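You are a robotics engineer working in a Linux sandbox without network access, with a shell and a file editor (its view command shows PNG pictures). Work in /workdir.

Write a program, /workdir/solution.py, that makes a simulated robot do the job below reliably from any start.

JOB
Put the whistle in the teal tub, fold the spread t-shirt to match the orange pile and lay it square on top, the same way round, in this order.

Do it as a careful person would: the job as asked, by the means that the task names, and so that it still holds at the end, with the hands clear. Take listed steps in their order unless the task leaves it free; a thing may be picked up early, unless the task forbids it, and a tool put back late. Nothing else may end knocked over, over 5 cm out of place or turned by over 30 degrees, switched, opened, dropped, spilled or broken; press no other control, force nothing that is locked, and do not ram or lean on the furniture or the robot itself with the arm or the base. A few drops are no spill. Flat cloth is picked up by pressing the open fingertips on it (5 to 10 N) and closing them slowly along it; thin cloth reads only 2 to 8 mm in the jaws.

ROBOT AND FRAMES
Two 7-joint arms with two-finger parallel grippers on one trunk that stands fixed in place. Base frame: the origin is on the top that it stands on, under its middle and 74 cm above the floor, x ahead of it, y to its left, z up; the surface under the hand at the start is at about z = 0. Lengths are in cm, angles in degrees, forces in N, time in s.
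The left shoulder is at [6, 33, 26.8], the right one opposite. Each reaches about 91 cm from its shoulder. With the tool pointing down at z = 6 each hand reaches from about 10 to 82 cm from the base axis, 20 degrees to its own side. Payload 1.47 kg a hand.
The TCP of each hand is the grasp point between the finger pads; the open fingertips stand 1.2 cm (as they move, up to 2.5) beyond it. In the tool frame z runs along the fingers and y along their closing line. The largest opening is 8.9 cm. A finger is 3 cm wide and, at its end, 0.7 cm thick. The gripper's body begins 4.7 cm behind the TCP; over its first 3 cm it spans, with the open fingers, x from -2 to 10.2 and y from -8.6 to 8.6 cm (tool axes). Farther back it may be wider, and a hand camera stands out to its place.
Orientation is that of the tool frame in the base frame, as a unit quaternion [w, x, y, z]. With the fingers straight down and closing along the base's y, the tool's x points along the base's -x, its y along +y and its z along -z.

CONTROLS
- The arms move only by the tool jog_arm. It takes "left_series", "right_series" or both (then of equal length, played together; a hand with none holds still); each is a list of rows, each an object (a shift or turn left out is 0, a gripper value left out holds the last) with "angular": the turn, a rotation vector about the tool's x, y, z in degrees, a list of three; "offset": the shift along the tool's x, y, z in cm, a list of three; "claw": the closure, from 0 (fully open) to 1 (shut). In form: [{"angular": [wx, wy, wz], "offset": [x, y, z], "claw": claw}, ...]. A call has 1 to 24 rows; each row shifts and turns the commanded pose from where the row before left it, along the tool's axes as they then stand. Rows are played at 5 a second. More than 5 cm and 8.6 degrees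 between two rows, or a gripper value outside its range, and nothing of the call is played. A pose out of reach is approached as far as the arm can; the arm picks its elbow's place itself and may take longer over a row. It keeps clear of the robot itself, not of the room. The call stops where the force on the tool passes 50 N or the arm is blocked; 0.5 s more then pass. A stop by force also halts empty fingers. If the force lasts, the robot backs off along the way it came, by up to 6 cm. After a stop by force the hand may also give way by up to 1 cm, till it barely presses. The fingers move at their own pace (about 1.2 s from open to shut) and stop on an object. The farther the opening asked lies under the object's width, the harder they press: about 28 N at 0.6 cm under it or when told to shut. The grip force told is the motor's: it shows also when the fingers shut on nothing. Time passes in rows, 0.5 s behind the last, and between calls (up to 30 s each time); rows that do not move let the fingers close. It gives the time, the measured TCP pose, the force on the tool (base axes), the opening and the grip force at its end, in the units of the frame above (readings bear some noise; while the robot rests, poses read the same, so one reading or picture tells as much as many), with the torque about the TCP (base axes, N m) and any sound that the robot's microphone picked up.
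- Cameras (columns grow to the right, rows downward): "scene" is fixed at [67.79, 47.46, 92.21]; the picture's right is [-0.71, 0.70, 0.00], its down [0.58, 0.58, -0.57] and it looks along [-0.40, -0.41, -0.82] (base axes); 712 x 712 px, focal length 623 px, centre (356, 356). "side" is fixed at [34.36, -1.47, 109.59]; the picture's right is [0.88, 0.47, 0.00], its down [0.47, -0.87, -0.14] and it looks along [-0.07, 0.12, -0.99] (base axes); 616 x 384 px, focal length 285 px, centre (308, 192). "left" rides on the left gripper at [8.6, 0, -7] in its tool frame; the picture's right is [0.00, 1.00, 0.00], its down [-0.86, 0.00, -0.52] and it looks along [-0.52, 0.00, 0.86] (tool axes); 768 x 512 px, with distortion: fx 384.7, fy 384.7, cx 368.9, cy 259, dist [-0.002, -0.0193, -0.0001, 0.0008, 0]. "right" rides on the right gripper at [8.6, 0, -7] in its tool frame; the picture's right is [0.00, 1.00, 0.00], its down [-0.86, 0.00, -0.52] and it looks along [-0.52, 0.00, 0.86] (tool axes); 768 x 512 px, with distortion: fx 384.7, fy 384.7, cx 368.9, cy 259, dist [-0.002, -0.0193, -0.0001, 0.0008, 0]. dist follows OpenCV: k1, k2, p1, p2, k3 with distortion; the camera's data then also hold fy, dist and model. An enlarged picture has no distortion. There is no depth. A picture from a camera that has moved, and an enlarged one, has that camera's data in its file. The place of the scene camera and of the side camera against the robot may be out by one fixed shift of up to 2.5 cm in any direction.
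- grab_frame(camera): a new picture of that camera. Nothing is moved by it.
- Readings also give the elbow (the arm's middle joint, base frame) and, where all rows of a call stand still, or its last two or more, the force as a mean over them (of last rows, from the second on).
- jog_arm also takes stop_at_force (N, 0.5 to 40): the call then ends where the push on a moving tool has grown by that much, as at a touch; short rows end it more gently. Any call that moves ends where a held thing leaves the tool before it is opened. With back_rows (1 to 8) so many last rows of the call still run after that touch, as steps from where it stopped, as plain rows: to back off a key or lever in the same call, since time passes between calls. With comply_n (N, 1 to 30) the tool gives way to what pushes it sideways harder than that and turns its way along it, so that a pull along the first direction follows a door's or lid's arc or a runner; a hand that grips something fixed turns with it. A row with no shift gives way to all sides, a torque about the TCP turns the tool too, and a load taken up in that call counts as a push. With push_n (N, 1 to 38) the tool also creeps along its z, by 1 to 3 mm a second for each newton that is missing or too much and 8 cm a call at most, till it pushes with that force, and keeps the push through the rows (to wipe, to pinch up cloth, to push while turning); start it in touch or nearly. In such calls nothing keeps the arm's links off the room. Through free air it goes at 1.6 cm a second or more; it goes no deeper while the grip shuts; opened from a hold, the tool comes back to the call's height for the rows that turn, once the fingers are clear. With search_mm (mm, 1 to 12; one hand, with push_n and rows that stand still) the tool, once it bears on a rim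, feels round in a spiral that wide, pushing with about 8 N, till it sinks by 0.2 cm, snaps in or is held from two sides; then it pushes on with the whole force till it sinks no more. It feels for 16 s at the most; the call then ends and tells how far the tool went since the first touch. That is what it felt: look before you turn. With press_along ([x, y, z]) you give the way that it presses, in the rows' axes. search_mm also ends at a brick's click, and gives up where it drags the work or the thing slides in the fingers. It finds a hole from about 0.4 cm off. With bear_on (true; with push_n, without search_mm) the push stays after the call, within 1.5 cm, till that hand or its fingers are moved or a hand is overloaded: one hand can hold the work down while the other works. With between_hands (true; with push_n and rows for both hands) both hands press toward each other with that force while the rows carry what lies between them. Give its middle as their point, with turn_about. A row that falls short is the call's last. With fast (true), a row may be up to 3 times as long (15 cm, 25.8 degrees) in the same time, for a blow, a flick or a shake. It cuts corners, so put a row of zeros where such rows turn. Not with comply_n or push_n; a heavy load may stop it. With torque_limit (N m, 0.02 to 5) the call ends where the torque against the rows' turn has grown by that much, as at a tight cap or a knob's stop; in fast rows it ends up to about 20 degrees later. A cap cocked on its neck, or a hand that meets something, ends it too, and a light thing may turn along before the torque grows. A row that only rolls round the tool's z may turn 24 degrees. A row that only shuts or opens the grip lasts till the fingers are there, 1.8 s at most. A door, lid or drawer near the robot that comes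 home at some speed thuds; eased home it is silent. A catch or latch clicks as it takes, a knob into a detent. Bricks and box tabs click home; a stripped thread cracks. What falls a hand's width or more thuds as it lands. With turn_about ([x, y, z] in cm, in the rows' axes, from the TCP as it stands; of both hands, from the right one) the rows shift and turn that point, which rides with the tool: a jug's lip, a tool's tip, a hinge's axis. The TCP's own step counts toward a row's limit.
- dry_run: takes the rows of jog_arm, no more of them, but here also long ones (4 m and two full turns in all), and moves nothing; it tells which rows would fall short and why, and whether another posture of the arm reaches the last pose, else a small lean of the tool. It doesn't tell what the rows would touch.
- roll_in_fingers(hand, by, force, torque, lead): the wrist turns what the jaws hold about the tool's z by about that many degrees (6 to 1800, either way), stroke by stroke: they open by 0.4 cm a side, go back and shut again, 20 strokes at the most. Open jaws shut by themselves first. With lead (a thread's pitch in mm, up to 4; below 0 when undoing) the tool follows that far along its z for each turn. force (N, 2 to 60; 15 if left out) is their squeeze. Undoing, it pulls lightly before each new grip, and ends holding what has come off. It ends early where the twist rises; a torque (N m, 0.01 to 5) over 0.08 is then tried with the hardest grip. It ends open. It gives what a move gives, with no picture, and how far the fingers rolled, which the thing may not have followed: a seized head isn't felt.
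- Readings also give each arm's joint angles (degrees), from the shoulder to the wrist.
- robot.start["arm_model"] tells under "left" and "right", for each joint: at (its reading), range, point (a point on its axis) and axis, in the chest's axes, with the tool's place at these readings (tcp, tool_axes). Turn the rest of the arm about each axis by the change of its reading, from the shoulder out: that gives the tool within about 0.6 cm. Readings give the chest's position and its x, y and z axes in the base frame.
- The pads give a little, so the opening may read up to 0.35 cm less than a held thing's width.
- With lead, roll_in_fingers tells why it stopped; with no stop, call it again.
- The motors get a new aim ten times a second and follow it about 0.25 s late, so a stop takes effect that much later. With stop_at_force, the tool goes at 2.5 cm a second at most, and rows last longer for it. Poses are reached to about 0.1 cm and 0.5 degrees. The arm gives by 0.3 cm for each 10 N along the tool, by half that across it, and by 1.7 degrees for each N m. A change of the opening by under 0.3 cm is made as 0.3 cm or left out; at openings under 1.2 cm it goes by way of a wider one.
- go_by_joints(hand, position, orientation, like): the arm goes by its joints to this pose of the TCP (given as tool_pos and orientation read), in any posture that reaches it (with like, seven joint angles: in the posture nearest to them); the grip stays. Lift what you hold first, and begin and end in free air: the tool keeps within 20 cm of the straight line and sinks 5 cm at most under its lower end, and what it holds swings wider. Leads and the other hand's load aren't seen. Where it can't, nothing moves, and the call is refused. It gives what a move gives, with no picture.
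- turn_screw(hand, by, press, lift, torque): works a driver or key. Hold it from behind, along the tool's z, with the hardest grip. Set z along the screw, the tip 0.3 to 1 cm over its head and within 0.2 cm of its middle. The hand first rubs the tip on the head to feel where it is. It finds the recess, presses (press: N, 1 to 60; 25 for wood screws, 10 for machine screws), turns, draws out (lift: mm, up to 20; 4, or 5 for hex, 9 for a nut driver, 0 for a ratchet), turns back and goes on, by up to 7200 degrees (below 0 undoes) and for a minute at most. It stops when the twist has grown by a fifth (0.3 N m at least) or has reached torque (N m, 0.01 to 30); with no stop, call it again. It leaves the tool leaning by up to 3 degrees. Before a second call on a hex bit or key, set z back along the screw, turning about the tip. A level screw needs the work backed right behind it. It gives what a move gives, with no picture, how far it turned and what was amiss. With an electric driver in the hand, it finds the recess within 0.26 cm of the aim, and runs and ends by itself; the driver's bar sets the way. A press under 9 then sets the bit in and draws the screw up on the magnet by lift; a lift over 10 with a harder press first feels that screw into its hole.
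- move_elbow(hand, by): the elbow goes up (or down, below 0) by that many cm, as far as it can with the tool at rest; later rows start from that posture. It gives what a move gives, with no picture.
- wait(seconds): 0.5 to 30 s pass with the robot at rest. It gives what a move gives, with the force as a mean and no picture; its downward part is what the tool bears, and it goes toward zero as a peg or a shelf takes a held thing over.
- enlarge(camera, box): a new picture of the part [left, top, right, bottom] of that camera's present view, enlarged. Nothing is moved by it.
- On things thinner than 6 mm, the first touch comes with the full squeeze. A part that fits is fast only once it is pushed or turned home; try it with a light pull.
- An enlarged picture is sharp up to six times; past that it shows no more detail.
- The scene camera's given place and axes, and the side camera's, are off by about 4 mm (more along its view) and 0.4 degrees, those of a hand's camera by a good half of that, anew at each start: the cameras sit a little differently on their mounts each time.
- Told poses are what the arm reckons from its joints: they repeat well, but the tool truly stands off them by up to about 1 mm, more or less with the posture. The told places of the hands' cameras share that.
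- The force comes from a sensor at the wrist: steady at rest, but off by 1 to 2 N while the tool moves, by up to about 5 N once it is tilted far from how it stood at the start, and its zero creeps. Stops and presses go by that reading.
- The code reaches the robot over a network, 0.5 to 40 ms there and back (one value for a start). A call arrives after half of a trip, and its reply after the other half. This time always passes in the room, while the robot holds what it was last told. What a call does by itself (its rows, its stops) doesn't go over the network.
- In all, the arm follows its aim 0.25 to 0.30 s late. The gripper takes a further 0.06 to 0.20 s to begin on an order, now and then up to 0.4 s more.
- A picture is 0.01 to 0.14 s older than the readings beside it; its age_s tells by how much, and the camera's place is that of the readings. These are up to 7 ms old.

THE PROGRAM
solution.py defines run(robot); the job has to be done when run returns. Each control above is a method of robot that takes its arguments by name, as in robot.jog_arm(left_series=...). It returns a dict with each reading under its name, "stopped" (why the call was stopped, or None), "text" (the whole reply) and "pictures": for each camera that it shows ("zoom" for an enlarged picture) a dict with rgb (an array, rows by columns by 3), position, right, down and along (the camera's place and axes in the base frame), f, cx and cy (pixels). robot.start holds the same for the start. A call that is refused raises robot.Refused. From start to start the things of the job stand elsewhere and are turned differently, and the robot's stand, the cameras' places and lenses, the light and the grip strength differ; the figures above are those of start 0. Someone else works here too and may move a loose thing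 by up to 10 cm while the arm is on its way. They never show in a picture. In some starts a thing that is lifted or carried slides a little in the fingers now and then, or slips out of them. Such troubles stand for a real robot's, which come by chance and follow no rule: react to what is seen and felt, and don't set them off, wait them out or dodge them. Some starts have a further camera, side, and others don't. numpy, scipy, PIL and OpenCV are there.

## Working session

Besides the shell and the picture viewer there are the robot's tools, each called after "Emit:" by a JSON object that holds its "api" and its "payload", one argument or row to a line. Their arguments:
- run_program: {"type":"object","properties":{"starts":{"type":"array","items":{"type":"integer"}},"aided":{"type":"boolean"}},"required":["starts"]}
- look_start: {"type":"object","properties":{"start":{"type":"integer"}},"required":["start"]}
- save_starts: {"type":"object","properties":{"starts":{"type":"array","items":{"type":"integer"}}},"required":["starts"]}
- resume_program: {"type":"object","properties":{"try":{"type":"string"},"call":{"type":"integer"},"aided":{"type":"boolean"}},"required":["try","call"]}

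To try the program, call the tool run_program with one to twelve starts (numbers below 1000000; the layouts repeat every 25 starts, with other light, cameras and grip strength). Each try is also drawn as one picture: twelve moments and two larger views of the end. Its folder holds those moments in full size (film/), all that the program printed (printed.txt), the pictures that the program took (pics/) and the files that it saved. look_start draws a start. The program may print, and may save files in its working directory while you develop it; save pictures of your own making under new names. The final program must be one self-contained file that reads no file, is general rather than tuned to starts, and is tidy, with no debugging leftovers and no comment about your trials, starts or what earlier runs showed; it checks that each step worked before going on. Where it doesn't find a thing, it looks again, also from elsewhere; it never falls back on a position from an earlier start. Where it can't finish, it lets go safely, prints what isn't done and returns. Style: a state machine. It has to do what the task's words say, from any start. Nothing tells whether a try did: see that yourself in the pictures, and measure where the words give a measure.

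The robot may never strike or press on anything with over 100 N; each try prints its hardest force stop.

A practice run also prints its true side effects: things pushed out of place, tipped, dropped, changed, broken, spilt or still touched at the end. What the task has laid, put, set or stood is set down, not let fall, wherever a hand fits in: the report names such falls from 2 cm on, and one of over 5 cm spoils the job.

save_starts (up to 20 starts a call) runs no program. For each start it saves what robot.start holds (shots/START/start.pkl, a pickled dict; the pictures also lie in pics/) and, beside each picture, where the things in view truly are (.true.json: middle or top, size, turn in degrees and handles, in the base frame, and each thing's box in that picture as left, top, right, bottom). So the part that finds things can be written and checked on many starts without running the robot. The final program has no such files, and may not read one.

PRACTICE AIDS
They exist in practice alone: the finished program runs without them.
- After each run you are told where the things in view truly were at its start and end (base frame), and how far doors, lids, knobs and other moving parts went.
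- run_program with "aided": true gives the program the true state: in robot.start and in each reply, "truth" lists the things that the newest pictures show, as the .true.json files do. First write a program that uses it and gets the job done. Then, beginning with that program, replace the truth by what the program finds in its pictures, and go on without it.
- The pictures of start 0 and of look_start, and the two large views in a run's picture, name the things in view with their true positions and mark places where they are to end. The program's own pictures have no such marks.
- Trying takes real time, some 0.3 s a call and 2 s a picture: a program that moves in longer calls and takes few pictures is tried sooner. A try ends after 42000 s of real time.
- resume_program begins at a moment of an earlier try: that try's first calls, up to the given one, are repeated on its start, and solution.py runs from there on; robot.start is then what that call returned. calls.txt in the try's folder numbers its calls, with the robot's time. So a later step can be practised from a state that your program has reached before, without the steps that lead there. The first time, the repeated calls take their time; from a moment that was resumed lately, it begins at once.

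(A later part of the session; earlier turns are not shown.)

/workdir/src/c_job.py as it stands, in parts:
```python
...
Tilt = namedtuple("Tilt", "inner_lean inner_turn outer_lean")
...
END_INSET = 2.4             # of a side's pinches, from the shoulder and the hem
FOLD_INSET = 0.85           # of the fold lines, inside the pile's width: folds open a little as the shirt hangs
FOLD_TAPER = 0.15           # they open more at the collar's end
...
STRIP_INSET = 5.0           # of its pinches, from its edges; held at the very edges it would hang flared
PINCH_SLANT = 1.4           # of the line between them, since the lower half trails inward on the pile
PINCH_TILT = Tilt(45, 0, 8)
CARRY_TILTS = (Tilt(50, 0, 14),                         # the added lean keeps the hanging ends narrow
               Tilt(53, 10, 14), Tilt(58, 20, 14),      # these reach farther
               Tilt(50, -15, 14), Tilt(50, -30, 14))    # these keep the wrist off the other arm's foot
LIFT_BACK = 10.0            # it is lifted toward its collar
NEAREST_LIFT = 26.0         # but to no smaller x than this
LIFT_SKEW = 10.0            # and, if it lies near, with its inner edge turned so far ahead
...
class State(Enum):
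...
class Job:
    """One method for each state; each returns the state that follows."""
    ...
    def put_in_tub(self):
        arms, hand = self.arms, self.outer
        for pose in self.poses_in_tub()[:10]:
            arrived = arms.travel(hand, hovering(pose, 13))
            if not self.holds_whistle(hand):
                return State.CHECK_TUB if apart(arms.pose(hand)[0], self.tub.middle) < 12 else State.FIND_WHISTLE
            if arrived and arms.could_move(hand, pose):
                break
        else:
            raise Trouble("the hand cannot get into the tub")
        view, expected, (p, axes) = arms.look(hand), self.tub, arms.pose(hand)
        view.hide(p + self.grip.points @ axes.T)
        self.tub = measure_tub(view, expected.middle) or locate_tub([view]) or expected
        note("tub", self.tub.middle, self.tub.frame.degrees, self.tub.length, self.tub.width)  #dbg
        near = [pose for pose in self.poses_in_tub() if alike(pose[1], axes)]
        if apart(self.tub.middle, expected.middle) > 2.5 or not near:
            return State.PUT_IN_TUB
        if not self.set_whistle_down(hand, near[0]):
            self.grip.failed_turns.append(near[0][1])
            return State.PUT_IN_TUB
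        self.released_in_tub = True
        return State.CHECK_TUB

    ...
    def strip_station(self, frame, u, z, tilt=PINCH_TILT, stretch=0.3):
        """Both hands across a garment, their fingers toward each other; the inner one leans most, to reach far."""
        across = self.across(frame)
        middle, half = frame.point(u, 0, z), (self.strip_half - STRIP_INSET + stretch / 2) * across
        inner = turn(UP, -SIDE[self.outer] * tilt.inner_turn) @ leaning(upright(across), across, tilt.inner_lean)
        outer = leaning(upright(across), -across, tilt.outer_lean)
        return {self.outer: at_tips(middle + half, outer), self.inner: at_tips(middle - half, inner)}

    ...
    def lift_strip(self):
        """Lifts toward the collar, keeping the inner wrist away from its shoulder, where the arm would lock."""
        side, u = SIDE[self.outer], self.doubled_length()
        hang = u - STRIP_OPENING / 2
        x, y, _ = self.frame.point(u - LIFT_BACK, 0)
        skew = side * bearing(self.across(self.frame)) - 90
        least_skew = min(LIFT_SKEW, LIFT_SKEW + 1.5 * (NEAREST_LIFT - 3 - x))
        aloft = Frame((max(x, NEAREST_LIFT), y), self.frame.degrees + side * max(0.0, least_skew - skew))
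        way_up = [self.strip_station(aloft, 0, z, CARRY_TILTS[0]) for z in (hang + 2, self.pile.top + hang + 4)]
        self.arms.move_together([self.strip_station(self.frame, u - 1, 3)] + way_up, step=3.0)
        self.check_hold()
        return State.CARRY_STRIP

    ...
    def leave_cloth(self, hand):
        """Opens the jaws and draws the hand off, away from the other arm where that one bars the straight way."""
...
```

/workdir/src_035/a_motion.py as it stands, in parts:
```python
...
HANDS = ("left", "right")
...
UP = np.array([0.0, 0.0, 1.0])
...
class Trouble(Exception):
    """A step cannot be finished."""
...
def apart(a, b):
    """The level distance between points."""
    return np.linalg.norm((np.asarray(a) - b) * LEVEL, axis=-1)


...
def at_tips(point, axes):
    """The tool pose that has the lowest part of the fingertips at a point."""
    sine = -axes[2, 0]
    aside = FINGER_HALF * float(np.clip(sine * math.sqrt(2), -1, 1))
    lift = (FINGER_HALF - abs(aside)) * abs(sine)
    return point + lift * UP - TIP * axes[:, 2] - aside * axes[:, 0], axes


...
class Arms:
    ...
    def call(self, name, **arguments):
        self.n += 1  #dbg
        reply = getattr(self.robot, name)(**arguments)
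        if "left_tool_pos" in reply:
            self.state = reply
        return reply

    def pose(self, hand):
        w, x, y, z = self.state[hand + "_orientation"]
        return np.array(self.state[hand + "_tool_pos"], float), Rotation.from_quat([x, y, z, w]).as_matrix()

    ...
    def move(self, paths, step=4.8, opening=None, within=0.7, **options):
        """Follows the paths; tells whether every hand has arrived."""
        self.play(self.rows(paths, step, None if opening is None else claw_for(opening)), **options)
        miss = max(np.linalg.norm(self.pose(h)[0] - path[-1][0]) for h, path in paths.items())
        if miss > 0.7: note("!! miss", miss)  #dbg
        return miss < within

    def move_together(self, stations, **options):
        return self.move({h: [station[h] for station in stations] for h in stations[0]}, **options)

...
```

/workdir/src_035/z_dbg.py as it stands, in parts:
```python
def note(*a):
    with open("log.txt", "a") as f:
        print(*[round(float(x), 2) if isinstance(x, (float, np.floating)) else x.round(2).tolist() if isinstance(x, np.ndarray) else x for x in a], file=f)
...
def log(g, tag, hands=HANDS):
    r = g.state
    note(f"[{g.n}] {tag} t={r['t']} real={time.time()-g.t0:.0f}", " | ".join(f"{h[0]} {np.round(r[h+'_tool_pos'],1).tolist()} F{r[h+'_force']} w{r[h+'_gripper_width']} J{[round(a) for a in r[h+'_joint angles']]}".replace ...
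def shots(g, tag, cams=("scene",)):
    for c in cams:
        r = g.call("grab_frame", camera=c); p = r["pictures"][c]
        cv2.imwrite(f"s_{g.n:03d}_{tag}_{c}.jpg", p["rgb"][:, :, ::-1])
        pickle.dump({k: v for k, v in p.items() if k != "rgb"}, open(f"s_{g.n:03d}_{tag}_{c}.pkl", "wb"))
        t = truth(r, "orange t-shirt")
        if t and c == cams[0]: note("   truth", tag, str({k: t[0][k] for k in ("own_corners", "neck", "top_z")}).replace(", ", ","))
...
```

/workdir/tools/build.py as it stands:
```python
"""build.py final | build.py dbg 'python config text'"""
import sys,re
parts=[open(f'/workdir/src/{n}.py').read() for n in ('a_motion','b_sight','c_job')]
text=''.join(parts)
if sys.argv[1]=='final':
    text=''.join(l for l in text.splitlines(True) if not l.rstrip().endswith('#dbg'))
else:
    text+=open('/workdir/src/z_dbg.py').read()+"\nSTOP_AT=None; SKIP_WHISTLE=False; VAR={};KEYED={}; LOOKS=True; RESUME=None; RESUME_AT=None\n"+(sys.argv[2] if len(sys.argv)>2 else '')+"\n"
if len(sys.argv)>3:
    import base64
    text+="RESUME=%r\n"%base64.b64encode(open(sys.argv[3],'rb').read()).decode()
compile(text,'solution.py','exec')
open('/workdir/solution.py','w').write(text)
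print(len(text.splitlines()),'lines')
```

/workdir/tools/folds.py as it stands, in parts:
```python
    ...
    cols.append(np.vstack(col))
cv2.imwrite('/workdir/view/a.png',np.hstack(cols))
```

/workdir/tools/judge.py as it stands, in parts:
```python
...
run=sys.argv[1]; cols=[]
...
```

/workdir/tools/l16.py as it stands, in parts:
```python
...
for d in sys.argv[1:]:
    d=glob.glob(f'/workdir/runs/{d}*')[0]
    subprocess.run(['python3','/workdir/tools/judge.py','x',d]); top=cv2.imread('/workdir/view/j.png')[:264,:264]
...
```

```bash
cd /workdir && python3 - <<'E'
p='src/c_job.py'; s=open(p).read()
s=s.replace("""        else:
            raise Trouble("the hand cannot get into the tub")
        view, expected""","""        else:
            return State.PASS_WHISTLE
        view, expected""")
open(p,'w').write(s)
E
ls runs/*start*22/job_*CARRY* runs/*start*47/job_*CARRY* runs/*start*72/job_*CARRY* runs/*start*97/job_*CARRY* 2>/dev/null; sed -n '/^class Pile/,/^class /p' src/b_sight.py; cat > exp/lay.py <<'E'
def all_views(job, tag):
    g=job.arms
    shots(g, tag, (job.inner, job.outer))
    for cam in ("side","scene"):
        if cam not in CAMS: continue
        p=CAMS[cam]; d=job.pile.middle-5*job.pile.frame.u+4*UP-np.array(p["position"]); z=d@np.array(p["along"])
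        c=p["cx"]+p["f"]*(d@np.array(p["right"]))/z; r=p["cy"]+p["f"]*(d@np.array(p["down"]))/z; k=p["f"]*24/z
        H,W=p["shape"]; c=min(max(c,k),W-k); r=min(max(r,k),H-k)
        zz=g.call("enlarge",camera=cam,box=[int(c-k),int(r-k),int(c+k),int(r+k)])["pictures"]["zoom"]
        cv2.imwrite(f"z_{g.n:03d}_{tag}_{cam}.jpg",zz["rgb"][:,:,::-1])
CAMS={}
def _lay(self):
    arms=self.arms
    for cam in ("side","scene"):
        try:
            p=arms.call("grab_frame",camera=cam)["pictures"][cam]; CAMS[cam]={**{k:v for k,v in p.items() if k!="rgb"},"shape":p["rgb"].shape[:2]}
        except arms.robot.Refused: pass
    path,draw=self.laying
    all_views(self,"hang")
    arms.move_together(path[1:],step=2.5)
    log(arms,"laid"); all_views(self,"laid")
    self.leave_cloth(self.inner)
    all_views(self,"left")
    arms.move({self.outer:draw},step=1.2)
    all_views(self,"drawn")
    self.leave_cloth(self.outer)
    return State.CHECK_STACK
Job.lay_on_pile=_lay
E
```

```text
runs/010_start222/job_097_CARRY_STRIP.pkl
runs/011_start322/job_097_CARRY_STRIP.pkl
runs/015_start522/job_098_CARRY_STRIP.pkl
class Pile:
    """Folded shirts seen from above: the frame's origin is the middle of their collar edge."""

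    def __init__(self, views, near, collar_to_hem):
        self.height = height_of(views, near)
        self.top = self.height + 0.5
        plan = Plan.around(views[-1:], near, 25, self.height - 1.0, 0.15)
        blob = plan.nearest(plan.blobs(plan.cloth(), 250), near)
        if blob is None:
            raise NotSeen("the pile is not in sight")
        mask = hull_of(blob)
        self.outline = plan.points[blob & ~ndimage.binary_erosion(blob)]
        printed = ndimage.binary_erosion(mask, iterations=8) & plan.seen & (plan.mean(orangeness) < 0.08)
        if plan.area(printed) > 10 and apart(plan.middle(printed), plan.middle(mask)) > 2:
            collar_to_hem = plan.middle(printed) - plan.middle(mask)
        frame = max(square_frames(plan, mask), key=lambda f: f.u @ collar_to_hem)
        outline = Outline(plan.points[mask], frame)
        self.frame = frame.along(outline.top(), *outline.middle_line(-7, 7))
        self.length = outline.bottom() - outline.top()
        self.width = outline.half_width(1, -7, 7) + outline.half_width(-1, -7, 7)
        self.middle = self.frame.point(self.length / 2, 0)

    def covers(self, points, margin=0.0):
        u, v = self.frame.local(points)
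        return (-margin < u) & (u < self.length + margin) & (np.abs(v) < self.width / 2 + margin)

    def floor_at(self, point):
        """The height of what a thing at this point would lie on."""
        return self.top if self.covers(point) else 0.0

    def follow(self, view):
        """Finds the pile again by its far end and sides; tells whether it has been moved."""
        plan = Plan.around([view], self.middle, 26, self.height - 1.0, 0.15)
        blobs = plan.blobs(plan.cloth() & (self.frame.local(plan.points)[0] > 4), 120)
        save_plan(plan, "follow.jpg", blobs[0] if blobs else None)  #dbg
        if not blobs or plan.area(ndimage.binary_dilation(blobs[0], iterations=3) & ~plan.seen) > 2:
            return False
        mask = hull_of(blobs[0])
        if Box(plan.points[mask]).width < 9:
            return False
        frame = max(square_frames(plan, mask), key=lambda f: f.u @ self.frame.u)
        outline = Outline(plan.points[mask], frame)
        end = outline.bottom()
        width = sum(outline.half_width(side, end - 11, end - 2) for side in (1, -1))
        frame = frame.along(end - self.length, *outline.middle_line(end - 11, end - 2))
        middle = frame.point(self.length / 2, 0)
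        note("follow", middle - self.middle, frame.degrees - self.frame.degrees, width)  #dbg
        if apart(middle, self.middle) < 2.0 or abs(width - self.width) > 2.0:
            return False
        self.frame, self.middle = frame, middle
        return True
```

```bash
cd /workdir && cat >> exp/lay.py <<'E'
_restore=restore
def restore(job,state):
    state=_restore(job,state)
    if RESUME and state is State.CARRY_STRIP:
        tips=[]
        for h in HANDS:
            p,a=job.arms.pose(h); tips.append(p-at_tips(np.zeros(3),a)[0])
        job.strip_half=apart(*tips)/2+STRIP_INSET-0.15; note("strip_half",job.strip_half,job.shirt.length,job.folded,job.pile.middle,job.pile.length,job.pile.width,job.pile.top)
    return state
E
python3 tools/build.py dbg "$(cat exp/lay.py)" runs/015_start522/job_098_CARRY_STRIP.pkl
```

```text
1429 lines
```

Emit:
{"api": "resume_program", "payload": {
  "try": "035_start822",
  "call": 99
}}

```text
start 822: the program ran to its end; ended at 176 s after 40 calls; force stops 0; side effects: none; picture: runs/039_start822/film.png
truly, at the start (base frame, cm): whistle middle [21.5, -28.8, 0.9], turned -116.0 degrees; teal tub top [21.0, 49.7, 0.4], turned 104.0 degrees; orange t-shirt middle [33.4, 5.8, 0.2], its own corners (two of the hem, then the upper outer ends) [[60.3, -11.1, 0.2], [58.4, 25.3, 0.3], [19.3, 32.5, 0.3], [22.1, -22.3, 0.3]], the middle of its top edge [11.0, 4.6, 0.2], 100% lying open; folded orange t-shirt middle [45.5, 55.3, 3.1], turned 91.0 degrees; folded orange t-shirt middle [44.7, 54.8, 1.0], turned 89.0 degrees; teal tub middle [21.0, 49.7, 2.0], turned 104.0 degrees
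truly, at the end (base frame, cm): whistle middle [20.6, 49.6, 1.3], turned 100.0 degrees; teal tub top [21.0, 49.7, 0.4], turned 105.0 degrees; orange t-shirt middle [46.7, 55.3, 5.5], its own corners (two of the hem, then the upper outer ends) [[34.3, 51.4, 5.0], [35.7, 57.3, 5.3], [43.1, 51.6, 5.6], [41.7, 54.1, 5.6]], the middle of its top edge [35.2, 54.4, 4.5], 25% lying open; folded orange t-shirt middle [45.5, 55.3, 3.1], turned 91.0 degrees; folded orange t-shirt middle [44.7, 54.8, 1.0], turned 89.0 degrees; teal tub middle [21.0, 49.7, 2.0], turned 105.0 degrees
```

```bash
cd /workdir; cat runs/039_start822/log.txt | cut -c1-300; ls runs/039_start822
```

```text
strip_half 10.0 49.42 [-1.0, 1.0] [45.67, 55.1, 0.0] 23.8 21.22 4.0
[0] CARRY_STRIP t=147.8 real=0 l [21.2,57.8,33.6] F[-0.1,-1.0,-0.4] w0.69 J[18,-56,-49,120,-26,106,71] | r [21.5,46.5,33.7] F[-2.3,-0.7,-1.3] w0.69 J[81,39,-5,66,28,28,-32]
laying 10.25 (Tilt(inner_lean=50, inner_turn=0, outer_lean=14), Tilt(inner_lean=58, inner_turn=20, outer_lean=14)) [0.88, 0.47, 0.0]
[3] LAY_ON_PILE t=148.9 real=35 l [22.0,57.5,33.8] F[0.0,-1.0,-0.5] w0.69 J[19,-55,-49,120,-25,104,71] | r [22.2,46.1,33.7] F[-2.5,-0.4,-1.4] w0.69 J[80,38,-4,68,29,27,-34]
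[10] laid t=153.2 real=172 l [46.8,56.2,8.4] F[-0.1,-1.3,0.3] w0.69 J[81,-46,-107,118,-36,60,84] | r [46.7,44.5,8.4] F[-4.6,-1.0,-0.6] w0.69 J[61,79,8,40,38,4,-49]
[29] CHECK_STACK t=161.8 real=430 l [56.0,63.5,23.4] F[0.0,0.6,-0.2] w2.16 J[103,-48,-112,74,-31,89,77] | r [44.1,36.5,18.8] F[-3.3,-2.5,-1.1] w2.2 J[46,47,27,84,44,-8,-64]
stack 3.2 1.01 0.52 1.18 -0.25
calls.txt
film
film.png
follow.jpg
job_000_CARRY_STRIP.pkl
job_003_LAY_ON_PILE.pkl
job_029_CHECK_STACK.pkl
log.txt
pics
pile.pkl
printed.txt
s_002_over_scene.jpg
s_002_over_scene.pkl
s_006_hang_right.jpg
s_006_hang_right.pkl
s_007_hang_left.jpg
s_007_hang_left.pkl
s_011_laid_right.jpg
s_011_laid_right.pkl
s_012_laid_left.jpg
s_012_laid_left.pkl
s_018_left_right.jpg
s_018_left_right.pkl
s_019_left_left.jpg
s_019_left_left.pkl
s_023_drawn_right.jpg
s_023_drawn_right.pkl
s_024_drawn_left.jpg
s_024_drawn_left.pkl
s_036_top_left.jpg
s_036_top_left.pkl
s_038_a_left.jpg
s_038_a_left.pkl
s_040_b_left.jpg
s_040_b_left.pkl
solution.py
z_008_hang_side.jpg
z_009_hang_scene.jpg
z_013_laid_side.jpg
z_014_laid_scene.jpg
z_020_left_side.jpg
z_021_left_scene.jpg
z_025_drawn_side.jpg
z_026_drawn_scene.jpg
```

```bash
cd /workdir && cat > tools/steps.py <<'E'
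"""steps.py RUNDIR... : pictures at each step of the laying -> view/a.png"""
import sys,glob,cv2,numpy as np
out=[]
for d in sys.argv[1:]:
    d=glob.glob(f'/workdir/runs/{d}*')[0]
    for pat in ('z_*_%s_side.jpg','z_*_%s_scene.jpg','s_*_%s_right.jpg','s_*_%s_left.jpg'):
        row=[]
        for t in('hang','laid','left','drawn'):
            f=glob.glob(d+'/'+pat%t)
            im=cv2.resize(cv2.imread(f[0]),(384,384 if pat[0]=='z' else 256),interpolation=cv2.INTER_AREA) if f else np.zeros((384 if pat[0]=='z' else 256,384,3),np.uint8)
            cv2.putText(im,t,(3,14),0,.5,(255,0,0),1); row.append(im)
        out.append(np.hstack(row))
cv2.imwrite('/workdir/view/a.png',np.vstack(out))
E
python3 tools/steps.py 039; python3 tools/judge.py 039 822
```

```text
(no output)
```

View /workdir/view/a.png

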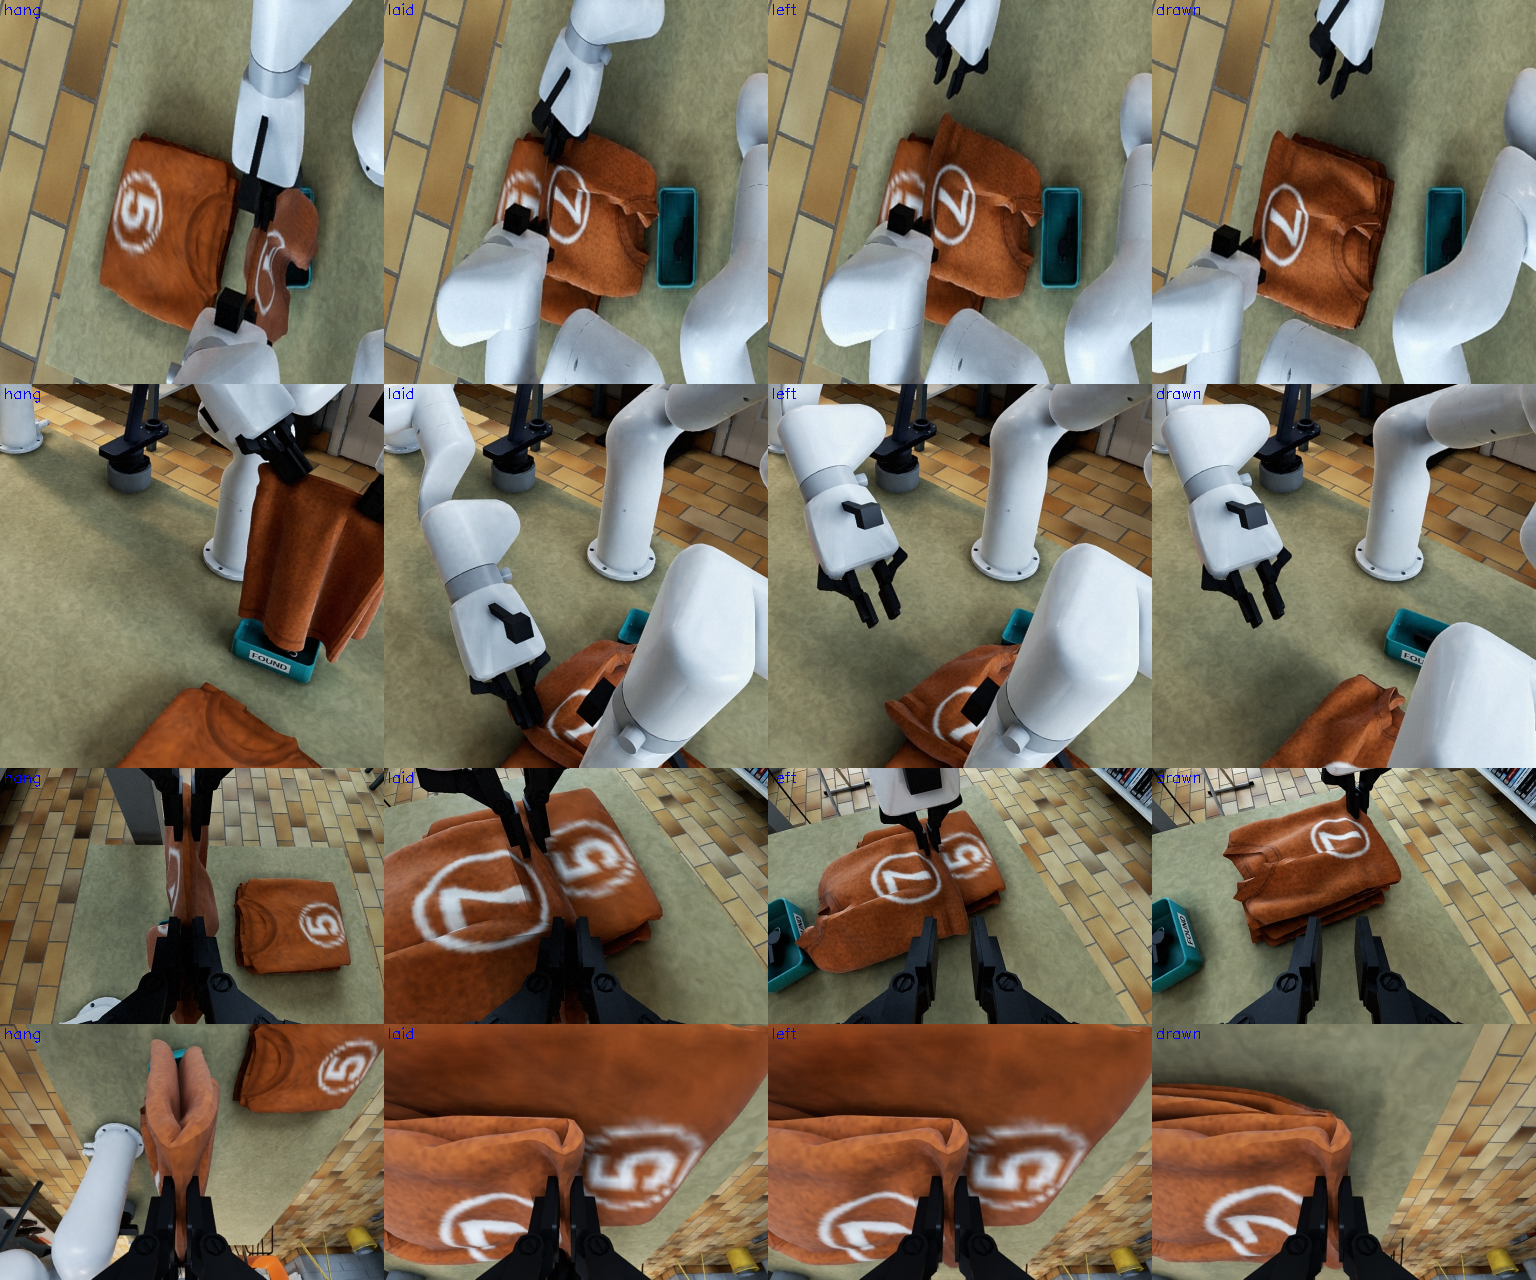

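View /workdir/view/j.png

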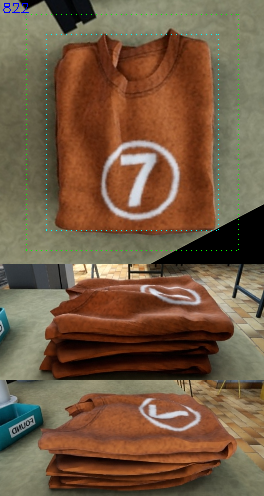

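```bash
cd /workdir && python3 tools/build.py dbg "$(cat exp/lay.py)
CARRY_TILTS=(Tilt(45,0,8),Tilt(53,10,8),Tilt(58,20,8),Tilt(48,-15,8),Tilt(48,-30,8))" runs/015_start522/job_098_CARRY_STRIP.pkl
```

```text
1430 lines
```

Emit:
{"api": "resume_program", "payload": {
  "try": "035_start822",
  "call": 99
}}

```text
start 822: the program ran to its end; ended at 177 s after 40 calls; force stops 0; side effects: none; picture: runs/040_start822/film.png
truly, at the start (base frame, cm): whistle middle [21.5, -28.8, 0.9], turned -116.0 degrees; teal tub top [21.0, 49.7, 0.4], turned 104.0 degrees; orange t-shirt middle [33.4, 5.8, 0.2], its own corners (two of the hem, then the upper outer ends) [[60.3, -11.1, 0.2], [58.4, 25.3, 0.3], [19.3, 32.5, 0.3], [22.1, -22.3, 0.3]], the middle of its top edge [11.0, 4.6, 0.2], 100% lying open; folded orange t-shirt middle [45.5, 55.3, 3.1], turned 91.0 degrees; folded orange t-shirt middle [44.7, 54.8, 1.0], turned 89.0 degrees; teal tub middle [21.0, 49.7, 2.0], turned 104.0 degrees
truly, at the end (base frame, cm): whistle middle [20.6, 49.6, 1.3], turned 100.0 degrees; teal tub top [21.0, 49.7, 0.4], turned 105.0 degrees; orange t-shirt middle [46.7, 55.6, 5.3], its own corners (two of the hem, then the upper outer ends) [[34.9, 50.8, 4.9], [35.3, 59.2, 5.1], [43.0, 51.7, 5.4], [41.5, 54.1, 4.8]], the middle of its top edge [34.7, 55.2, 4.6], 27% lying open; folded orange t-shirt middle [45.5, 55.3, 3.1], turned 91.0 degrees; folded orange t-shirt middle [44.7, 54.8, 1.0], turned 89.0 degrees; teal tub middle [21.0, 49.7, 2.0], turned 105.0 degrees
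```

```bash
cd /workdir; cat runs/040_start822/log.txt | cut -c1-300; python3 tools/meas.py 039 040; cat > tools/steps.py <<'E'
"""steps.py RUNDIR... : hanging, laid and end pictures of resumed tries -> view/a.png"""
import sys,glob,subprocess,cv2,numpy as np
out=[]
for d in sys.argv[1:]:
    d=glob.glob(f'/workdir/runs/{d}*')[0]; row=[]
    for pat in('z_*_hang_side.jpg','z_*_hang_scene.jpg','z_*_left_side.jpg'):
        f=glob.glob(d+'/'+pat); row.append(cv2.resize(cv2.imread(f[0]),(264,264),interpolation=cv2.INTER_AREA) if f else np.zeros((264,264,3),np.uint8))
    subprocess.run(['python3','/workdir/tools/judge.py','x',d]); j=cv2.imread('/workdir/view/j.png')
    row+=[j[:264,:264],np.pad(j[264:496,:264],((16,16),(0,0),(0,0)))]
    out.append(np.hstack(row))
cv2.imwrite('/workdir/view/a.png',np.vstack(out))
E
python3 tools/steps.py 039 040
```

```text
strip_half 10.0 49.42 [-1.0, 1.0] [45.67, 55.1, 0.0] 23.8 21.22 4.0
[0] CARRY_STRIP t=147.8 real=0 l [21.2,57.8,33.6] F[-0.1,-1.0,-0.4] w0.69 J[18,-56,-49,120,-26,106,71] | r [21.5,46.5,33.7] F[-2.3,-0.7,-1.3] w0.69 J[81,39,-5,66,28,28,-32]
laying 10.25 (Tilt(inner_lean=45, inner_turn=0, outer_lean=8), Tilt(inner_lean=58, inner_turn=20, outer_lean=8)) [0.89, 0.46, 0.0]
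[3] LAY_ON_PILE t=149.0 real=40 l [21.9,57.5,33.7] F[0.2,-1.1,-0.4] w0.69 J[16,-56,-45,124,-29,103,72] | r [22.2,46.4,33.8] F[-2.4,-0.5,-1.1] w0.69 J[81,42,-7,59,25,37,-28]
[10] laid t=153.3 real=195 l [47.0,56.2,8.5] F[-0.1,-2.3,0.5] w0.69 J[82,-40,-108,121,-39,56,86] | r [46.8,44.5,8.6] F[-4.4,-0.2,-0.7] w0.69 J[61,79,10,41,34,4,-46]
[29] CHECK_STACK t=161.9 real=512 l [56.0,62.4,23.4] F[-0.1,0.4,-0.1] w2.16 J[102,-44,-112,80,-32,84,80] | r [44.0,36.5,18.8] F[-3.2,-2.5,-1.1] w2.2 J[46,47,28,84,46,-8,-66]
stack 2.8 1.14 0.58 0.6 0.43
822 max 20.2 mid 19.8 fold 19.8 len 25.8 | in -0.9 out -0.4 near 0.7 far 0.7 |  10.25 
039 mean [20.2  19.82 19.81 25.77 -0.87 -0.42  0.72  0.65] max [20.2 19.8 19.8 25.8 -0.9 -0.4  0.7  0.7]
822 max 21.2 mid 20.6 fold 19.8 len 25.7 | in -0.4 out 0.1 near 0.7 far 0.6 |  10.25 
040 mean [21.25 20.59 19.81 25.68 -0.38  0.12  0.7   0.57] max [21.2 20.6 19.8 25.7 -0.4  0.1  0.7  0.6]
```

View /workdir/view/a.png

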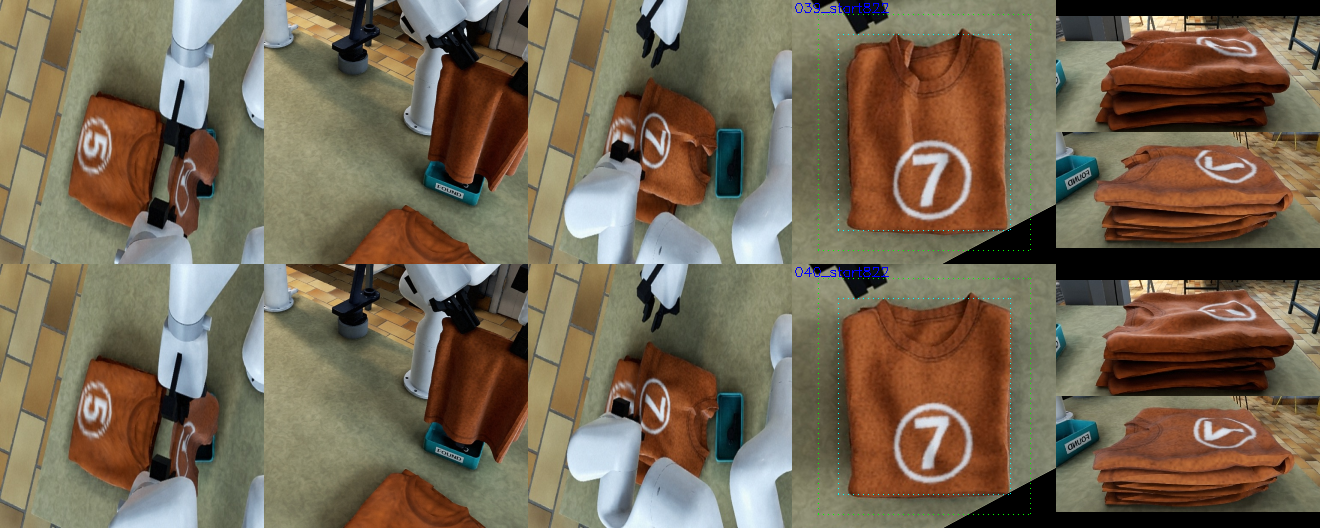

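```bash
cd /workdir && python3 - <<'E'
p='src/c_job.py'; s=open(p).read()
old=s[s.index("PINCH_TILT = Tilt(45, 0, 8)"):s.index("LIFT_BACK = 10.0")]
new='''PINCH_TILT = Tilt(45, 0, 8)
LIFT_TILT = Tilt(50, 0, 11)
CARRY_TILTS = (Tilt(47, 0, 11),                                     # less lean lets the ends flare, more pleats them
               Tilt(50, 0, 11), Tilt(53, 10, 9), Tilt(58, 20, 9),   # these reach farther
               Tilt(48, -15, 9), Tilt(48, -30, 9))                  # these keep the wrist off the other arm's foot
'''
s=s.replace(old,new)
s=s.replace("way_up = [self.strip_station(aloft, 0, z, CARRY_TILTS[0])","way_up = [self.strip_station(aloft, 0, z, LIFT_TILT)")
s=s.replace("FOLD_INSET = 0.85 ","FOLD_INSET = 0.9  ")
open(p,'w').write(s)
E
python3 tools/build.py dbg '' && python3 tools/laytest.py 2>&1 | sed 's/inner_lean=//g; s/inner_turn=//g; s/outer_lean=//g' | cut -c1-230
```

```text
1393 lines
0 pile [45.5, 45.3] 1 tub [22.6, 46.7] 73.0 short 6.0 (Tilt(47, 0, 11), Tilt(47, 0, 11)) clear 1.6 lying 0.0
1 pile [45.5, 35.3] 1 tub [23.4, 35.2] 95.0 short 6.0 (Tilt(47, 0, 11), Tilt(47, 0, 11)) clear 2.0 lying 0.0
2 pile [45.5, 45.3] 1 tub [21.4, 35.6] 76.0 short 6.0 (Tilt(47, 0, 11), Tilt(47, 0, 11)) clear 2.8 lying 1.2
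3 pile [45.5, 40.3] 1 tub [18.5, 38.7] 108.0 short 6.0 (Tilt(47, 0, 11), Tilt(47, 0, 11)) clear 4.7 lying 3.7
4 pile [45.5, 45.3] 1 tub [19.6, 35.3] 93.0 short 6.0 (Tilt(47, 0, 11), Tilt(47, 0, 11)) clear 5.1 lying 4.2
5 pile [45.5, 45.3] 1 tub [14.4, 46.4] 76.0 short 6.0 (Tilt(47, 0, 11), Tilt(47, 0, 11)) clear 7.7 lying 7.9
6 pile [45.5, 45.3] 1 tub [18.1, 48.2] 126.0 short 6.0 (Tilt(47, 0, 11), Tilt(47, 0, 11)) clear 4.1 lying 2.9
7 pile [45.5, 55.3] 1 tub [19.0, 48.1] 108.0 short 10.0 (Tilt(47, 0, 11), Tilt(58, 20, 9)) clear 1.9 lying 0.0
8 pile [45.5, 35.3] 1 tub [21.3, 30.9] 80.0 short 6.0 (Tilt(47, 0, 11), Tilt(47, 0, 11)) clear 3.1 lying 1.5
9 pile [45.5, 45.3] 1 tub [22.6, 34.9] 90.0 short 6.0 (Tilt(47, 0, 11), Tilt(47, 0, 11)) clear 2.9 lying 1.2
10 pile [45.5, 45.3] 1 tub [25.0, 38.5] 89.0 short 6.0 (Tilt(47, 0, 11), Tilt(47, 0, 11)) clear 1.1 lying 0.0
11 pile [45.5, 45.3] 1 tub [20.2, 38.9] 103.0 short 6.0 (Tilt(47, 0, 11), Tilt(47, 0, 11)) clear 3.8 lying 2.5
12 pile [45.5, 45.3] 1 tub [19.5, 38.6] 107.0 short 6.0 (Tilt(47, 0, 11), Tilt(47, 0, 11)) clear 4.1 lying 2.9
13 pile [45.5, 35.3] 1 tub [22.0, 32.2] 85.0 short 6.0 (Tilt(47, 0, 11), Tilt(47, 0, 11)) clear 2.9 lying 1.2
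14 pile [45.5, 45.3] 1 tub [15.4, 46.4] 102.0 short 6.0 (Tilt(47, 0, 11), Tilt(47, 0, 11)) clear 7.2 lying 7.3
15 pile [45.5, 35.3] 1 tub [20.2, 37.4] 117.0 short 6.0 (Tilt(47, 0, 11), Tilt(47, 0, 11)) clear 3.0 lying 1.3
16 pile [14.5, -55.3] 181 tub [39.6, -58.1] -77.0 short 11.75 (Tilt(53, 10, 9), Tilt(48, -30, 9)) clear 0.0 lying 0.0
17 pile [45.5, 55.3] 1 tub [13.8, 46.8] 117.0 short 10.0 (Tilt(47, 0, 11), Tilt(58, 20, 9)) clear 5.1 lying 4.4
18 pile [45.5, 55.3] 1 tub [15.7, 46.0] 105.0 short 10.0 (Tilt(47, 0, 11), Tilt(58, 20, 9)) clear 4.4 lying 3.5
19 pile [45.5, 45.3] 1 tub [21.4, 48.5] 70.0 short 6.0 (Tilt(47, 0, 11), Tilt(47, 0, 11)) clear 2.3 lying 0.4
20 pile [45.5, 45.3] 1 tub [21.6, 39.2] 112.0 short 6.0 (Tilt(47, 0, 11), Tilt(47, 0, 11)) clear 2.3 lying 0.4
21 pile [45.5, 55.3] 1 tub [13.5, 49.6] 120.0 short 10.0 (Tilt(47, 0, 11), Tilt(58, 20, 9)) clear 5.2 lying 4.5
22 pile [45.5, 55.3] 1 tub [21.0, 49.7] 104.0 short 10.0 (Tilt(47, 0, 11), Tilt(58, 20, 9)) clear 0.7 lying 0.0
23 pile [45.5, 55.3] 1 tub [18.2, 58.1] 99.0 short 10.0 (Tilt(47, 0, 11), Tilt(58, 20, 9)) clear 2.9 lying 1.3
24 pile [45.5, 55.3] 1 tub [13.7, 54.1] 60.0 short 10.0 (Tilt(47, 0, 11), Tilt(58, 20, 9)) clear 4.9 lying 4.1
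```

```bash
cd /workdir && python3 tools/build.py final && cp solution.py final_041.py && awk 'length>120' solution.py | wc -l && grep -c dbg solution.py
```

```text
1285 lines
0
0
```

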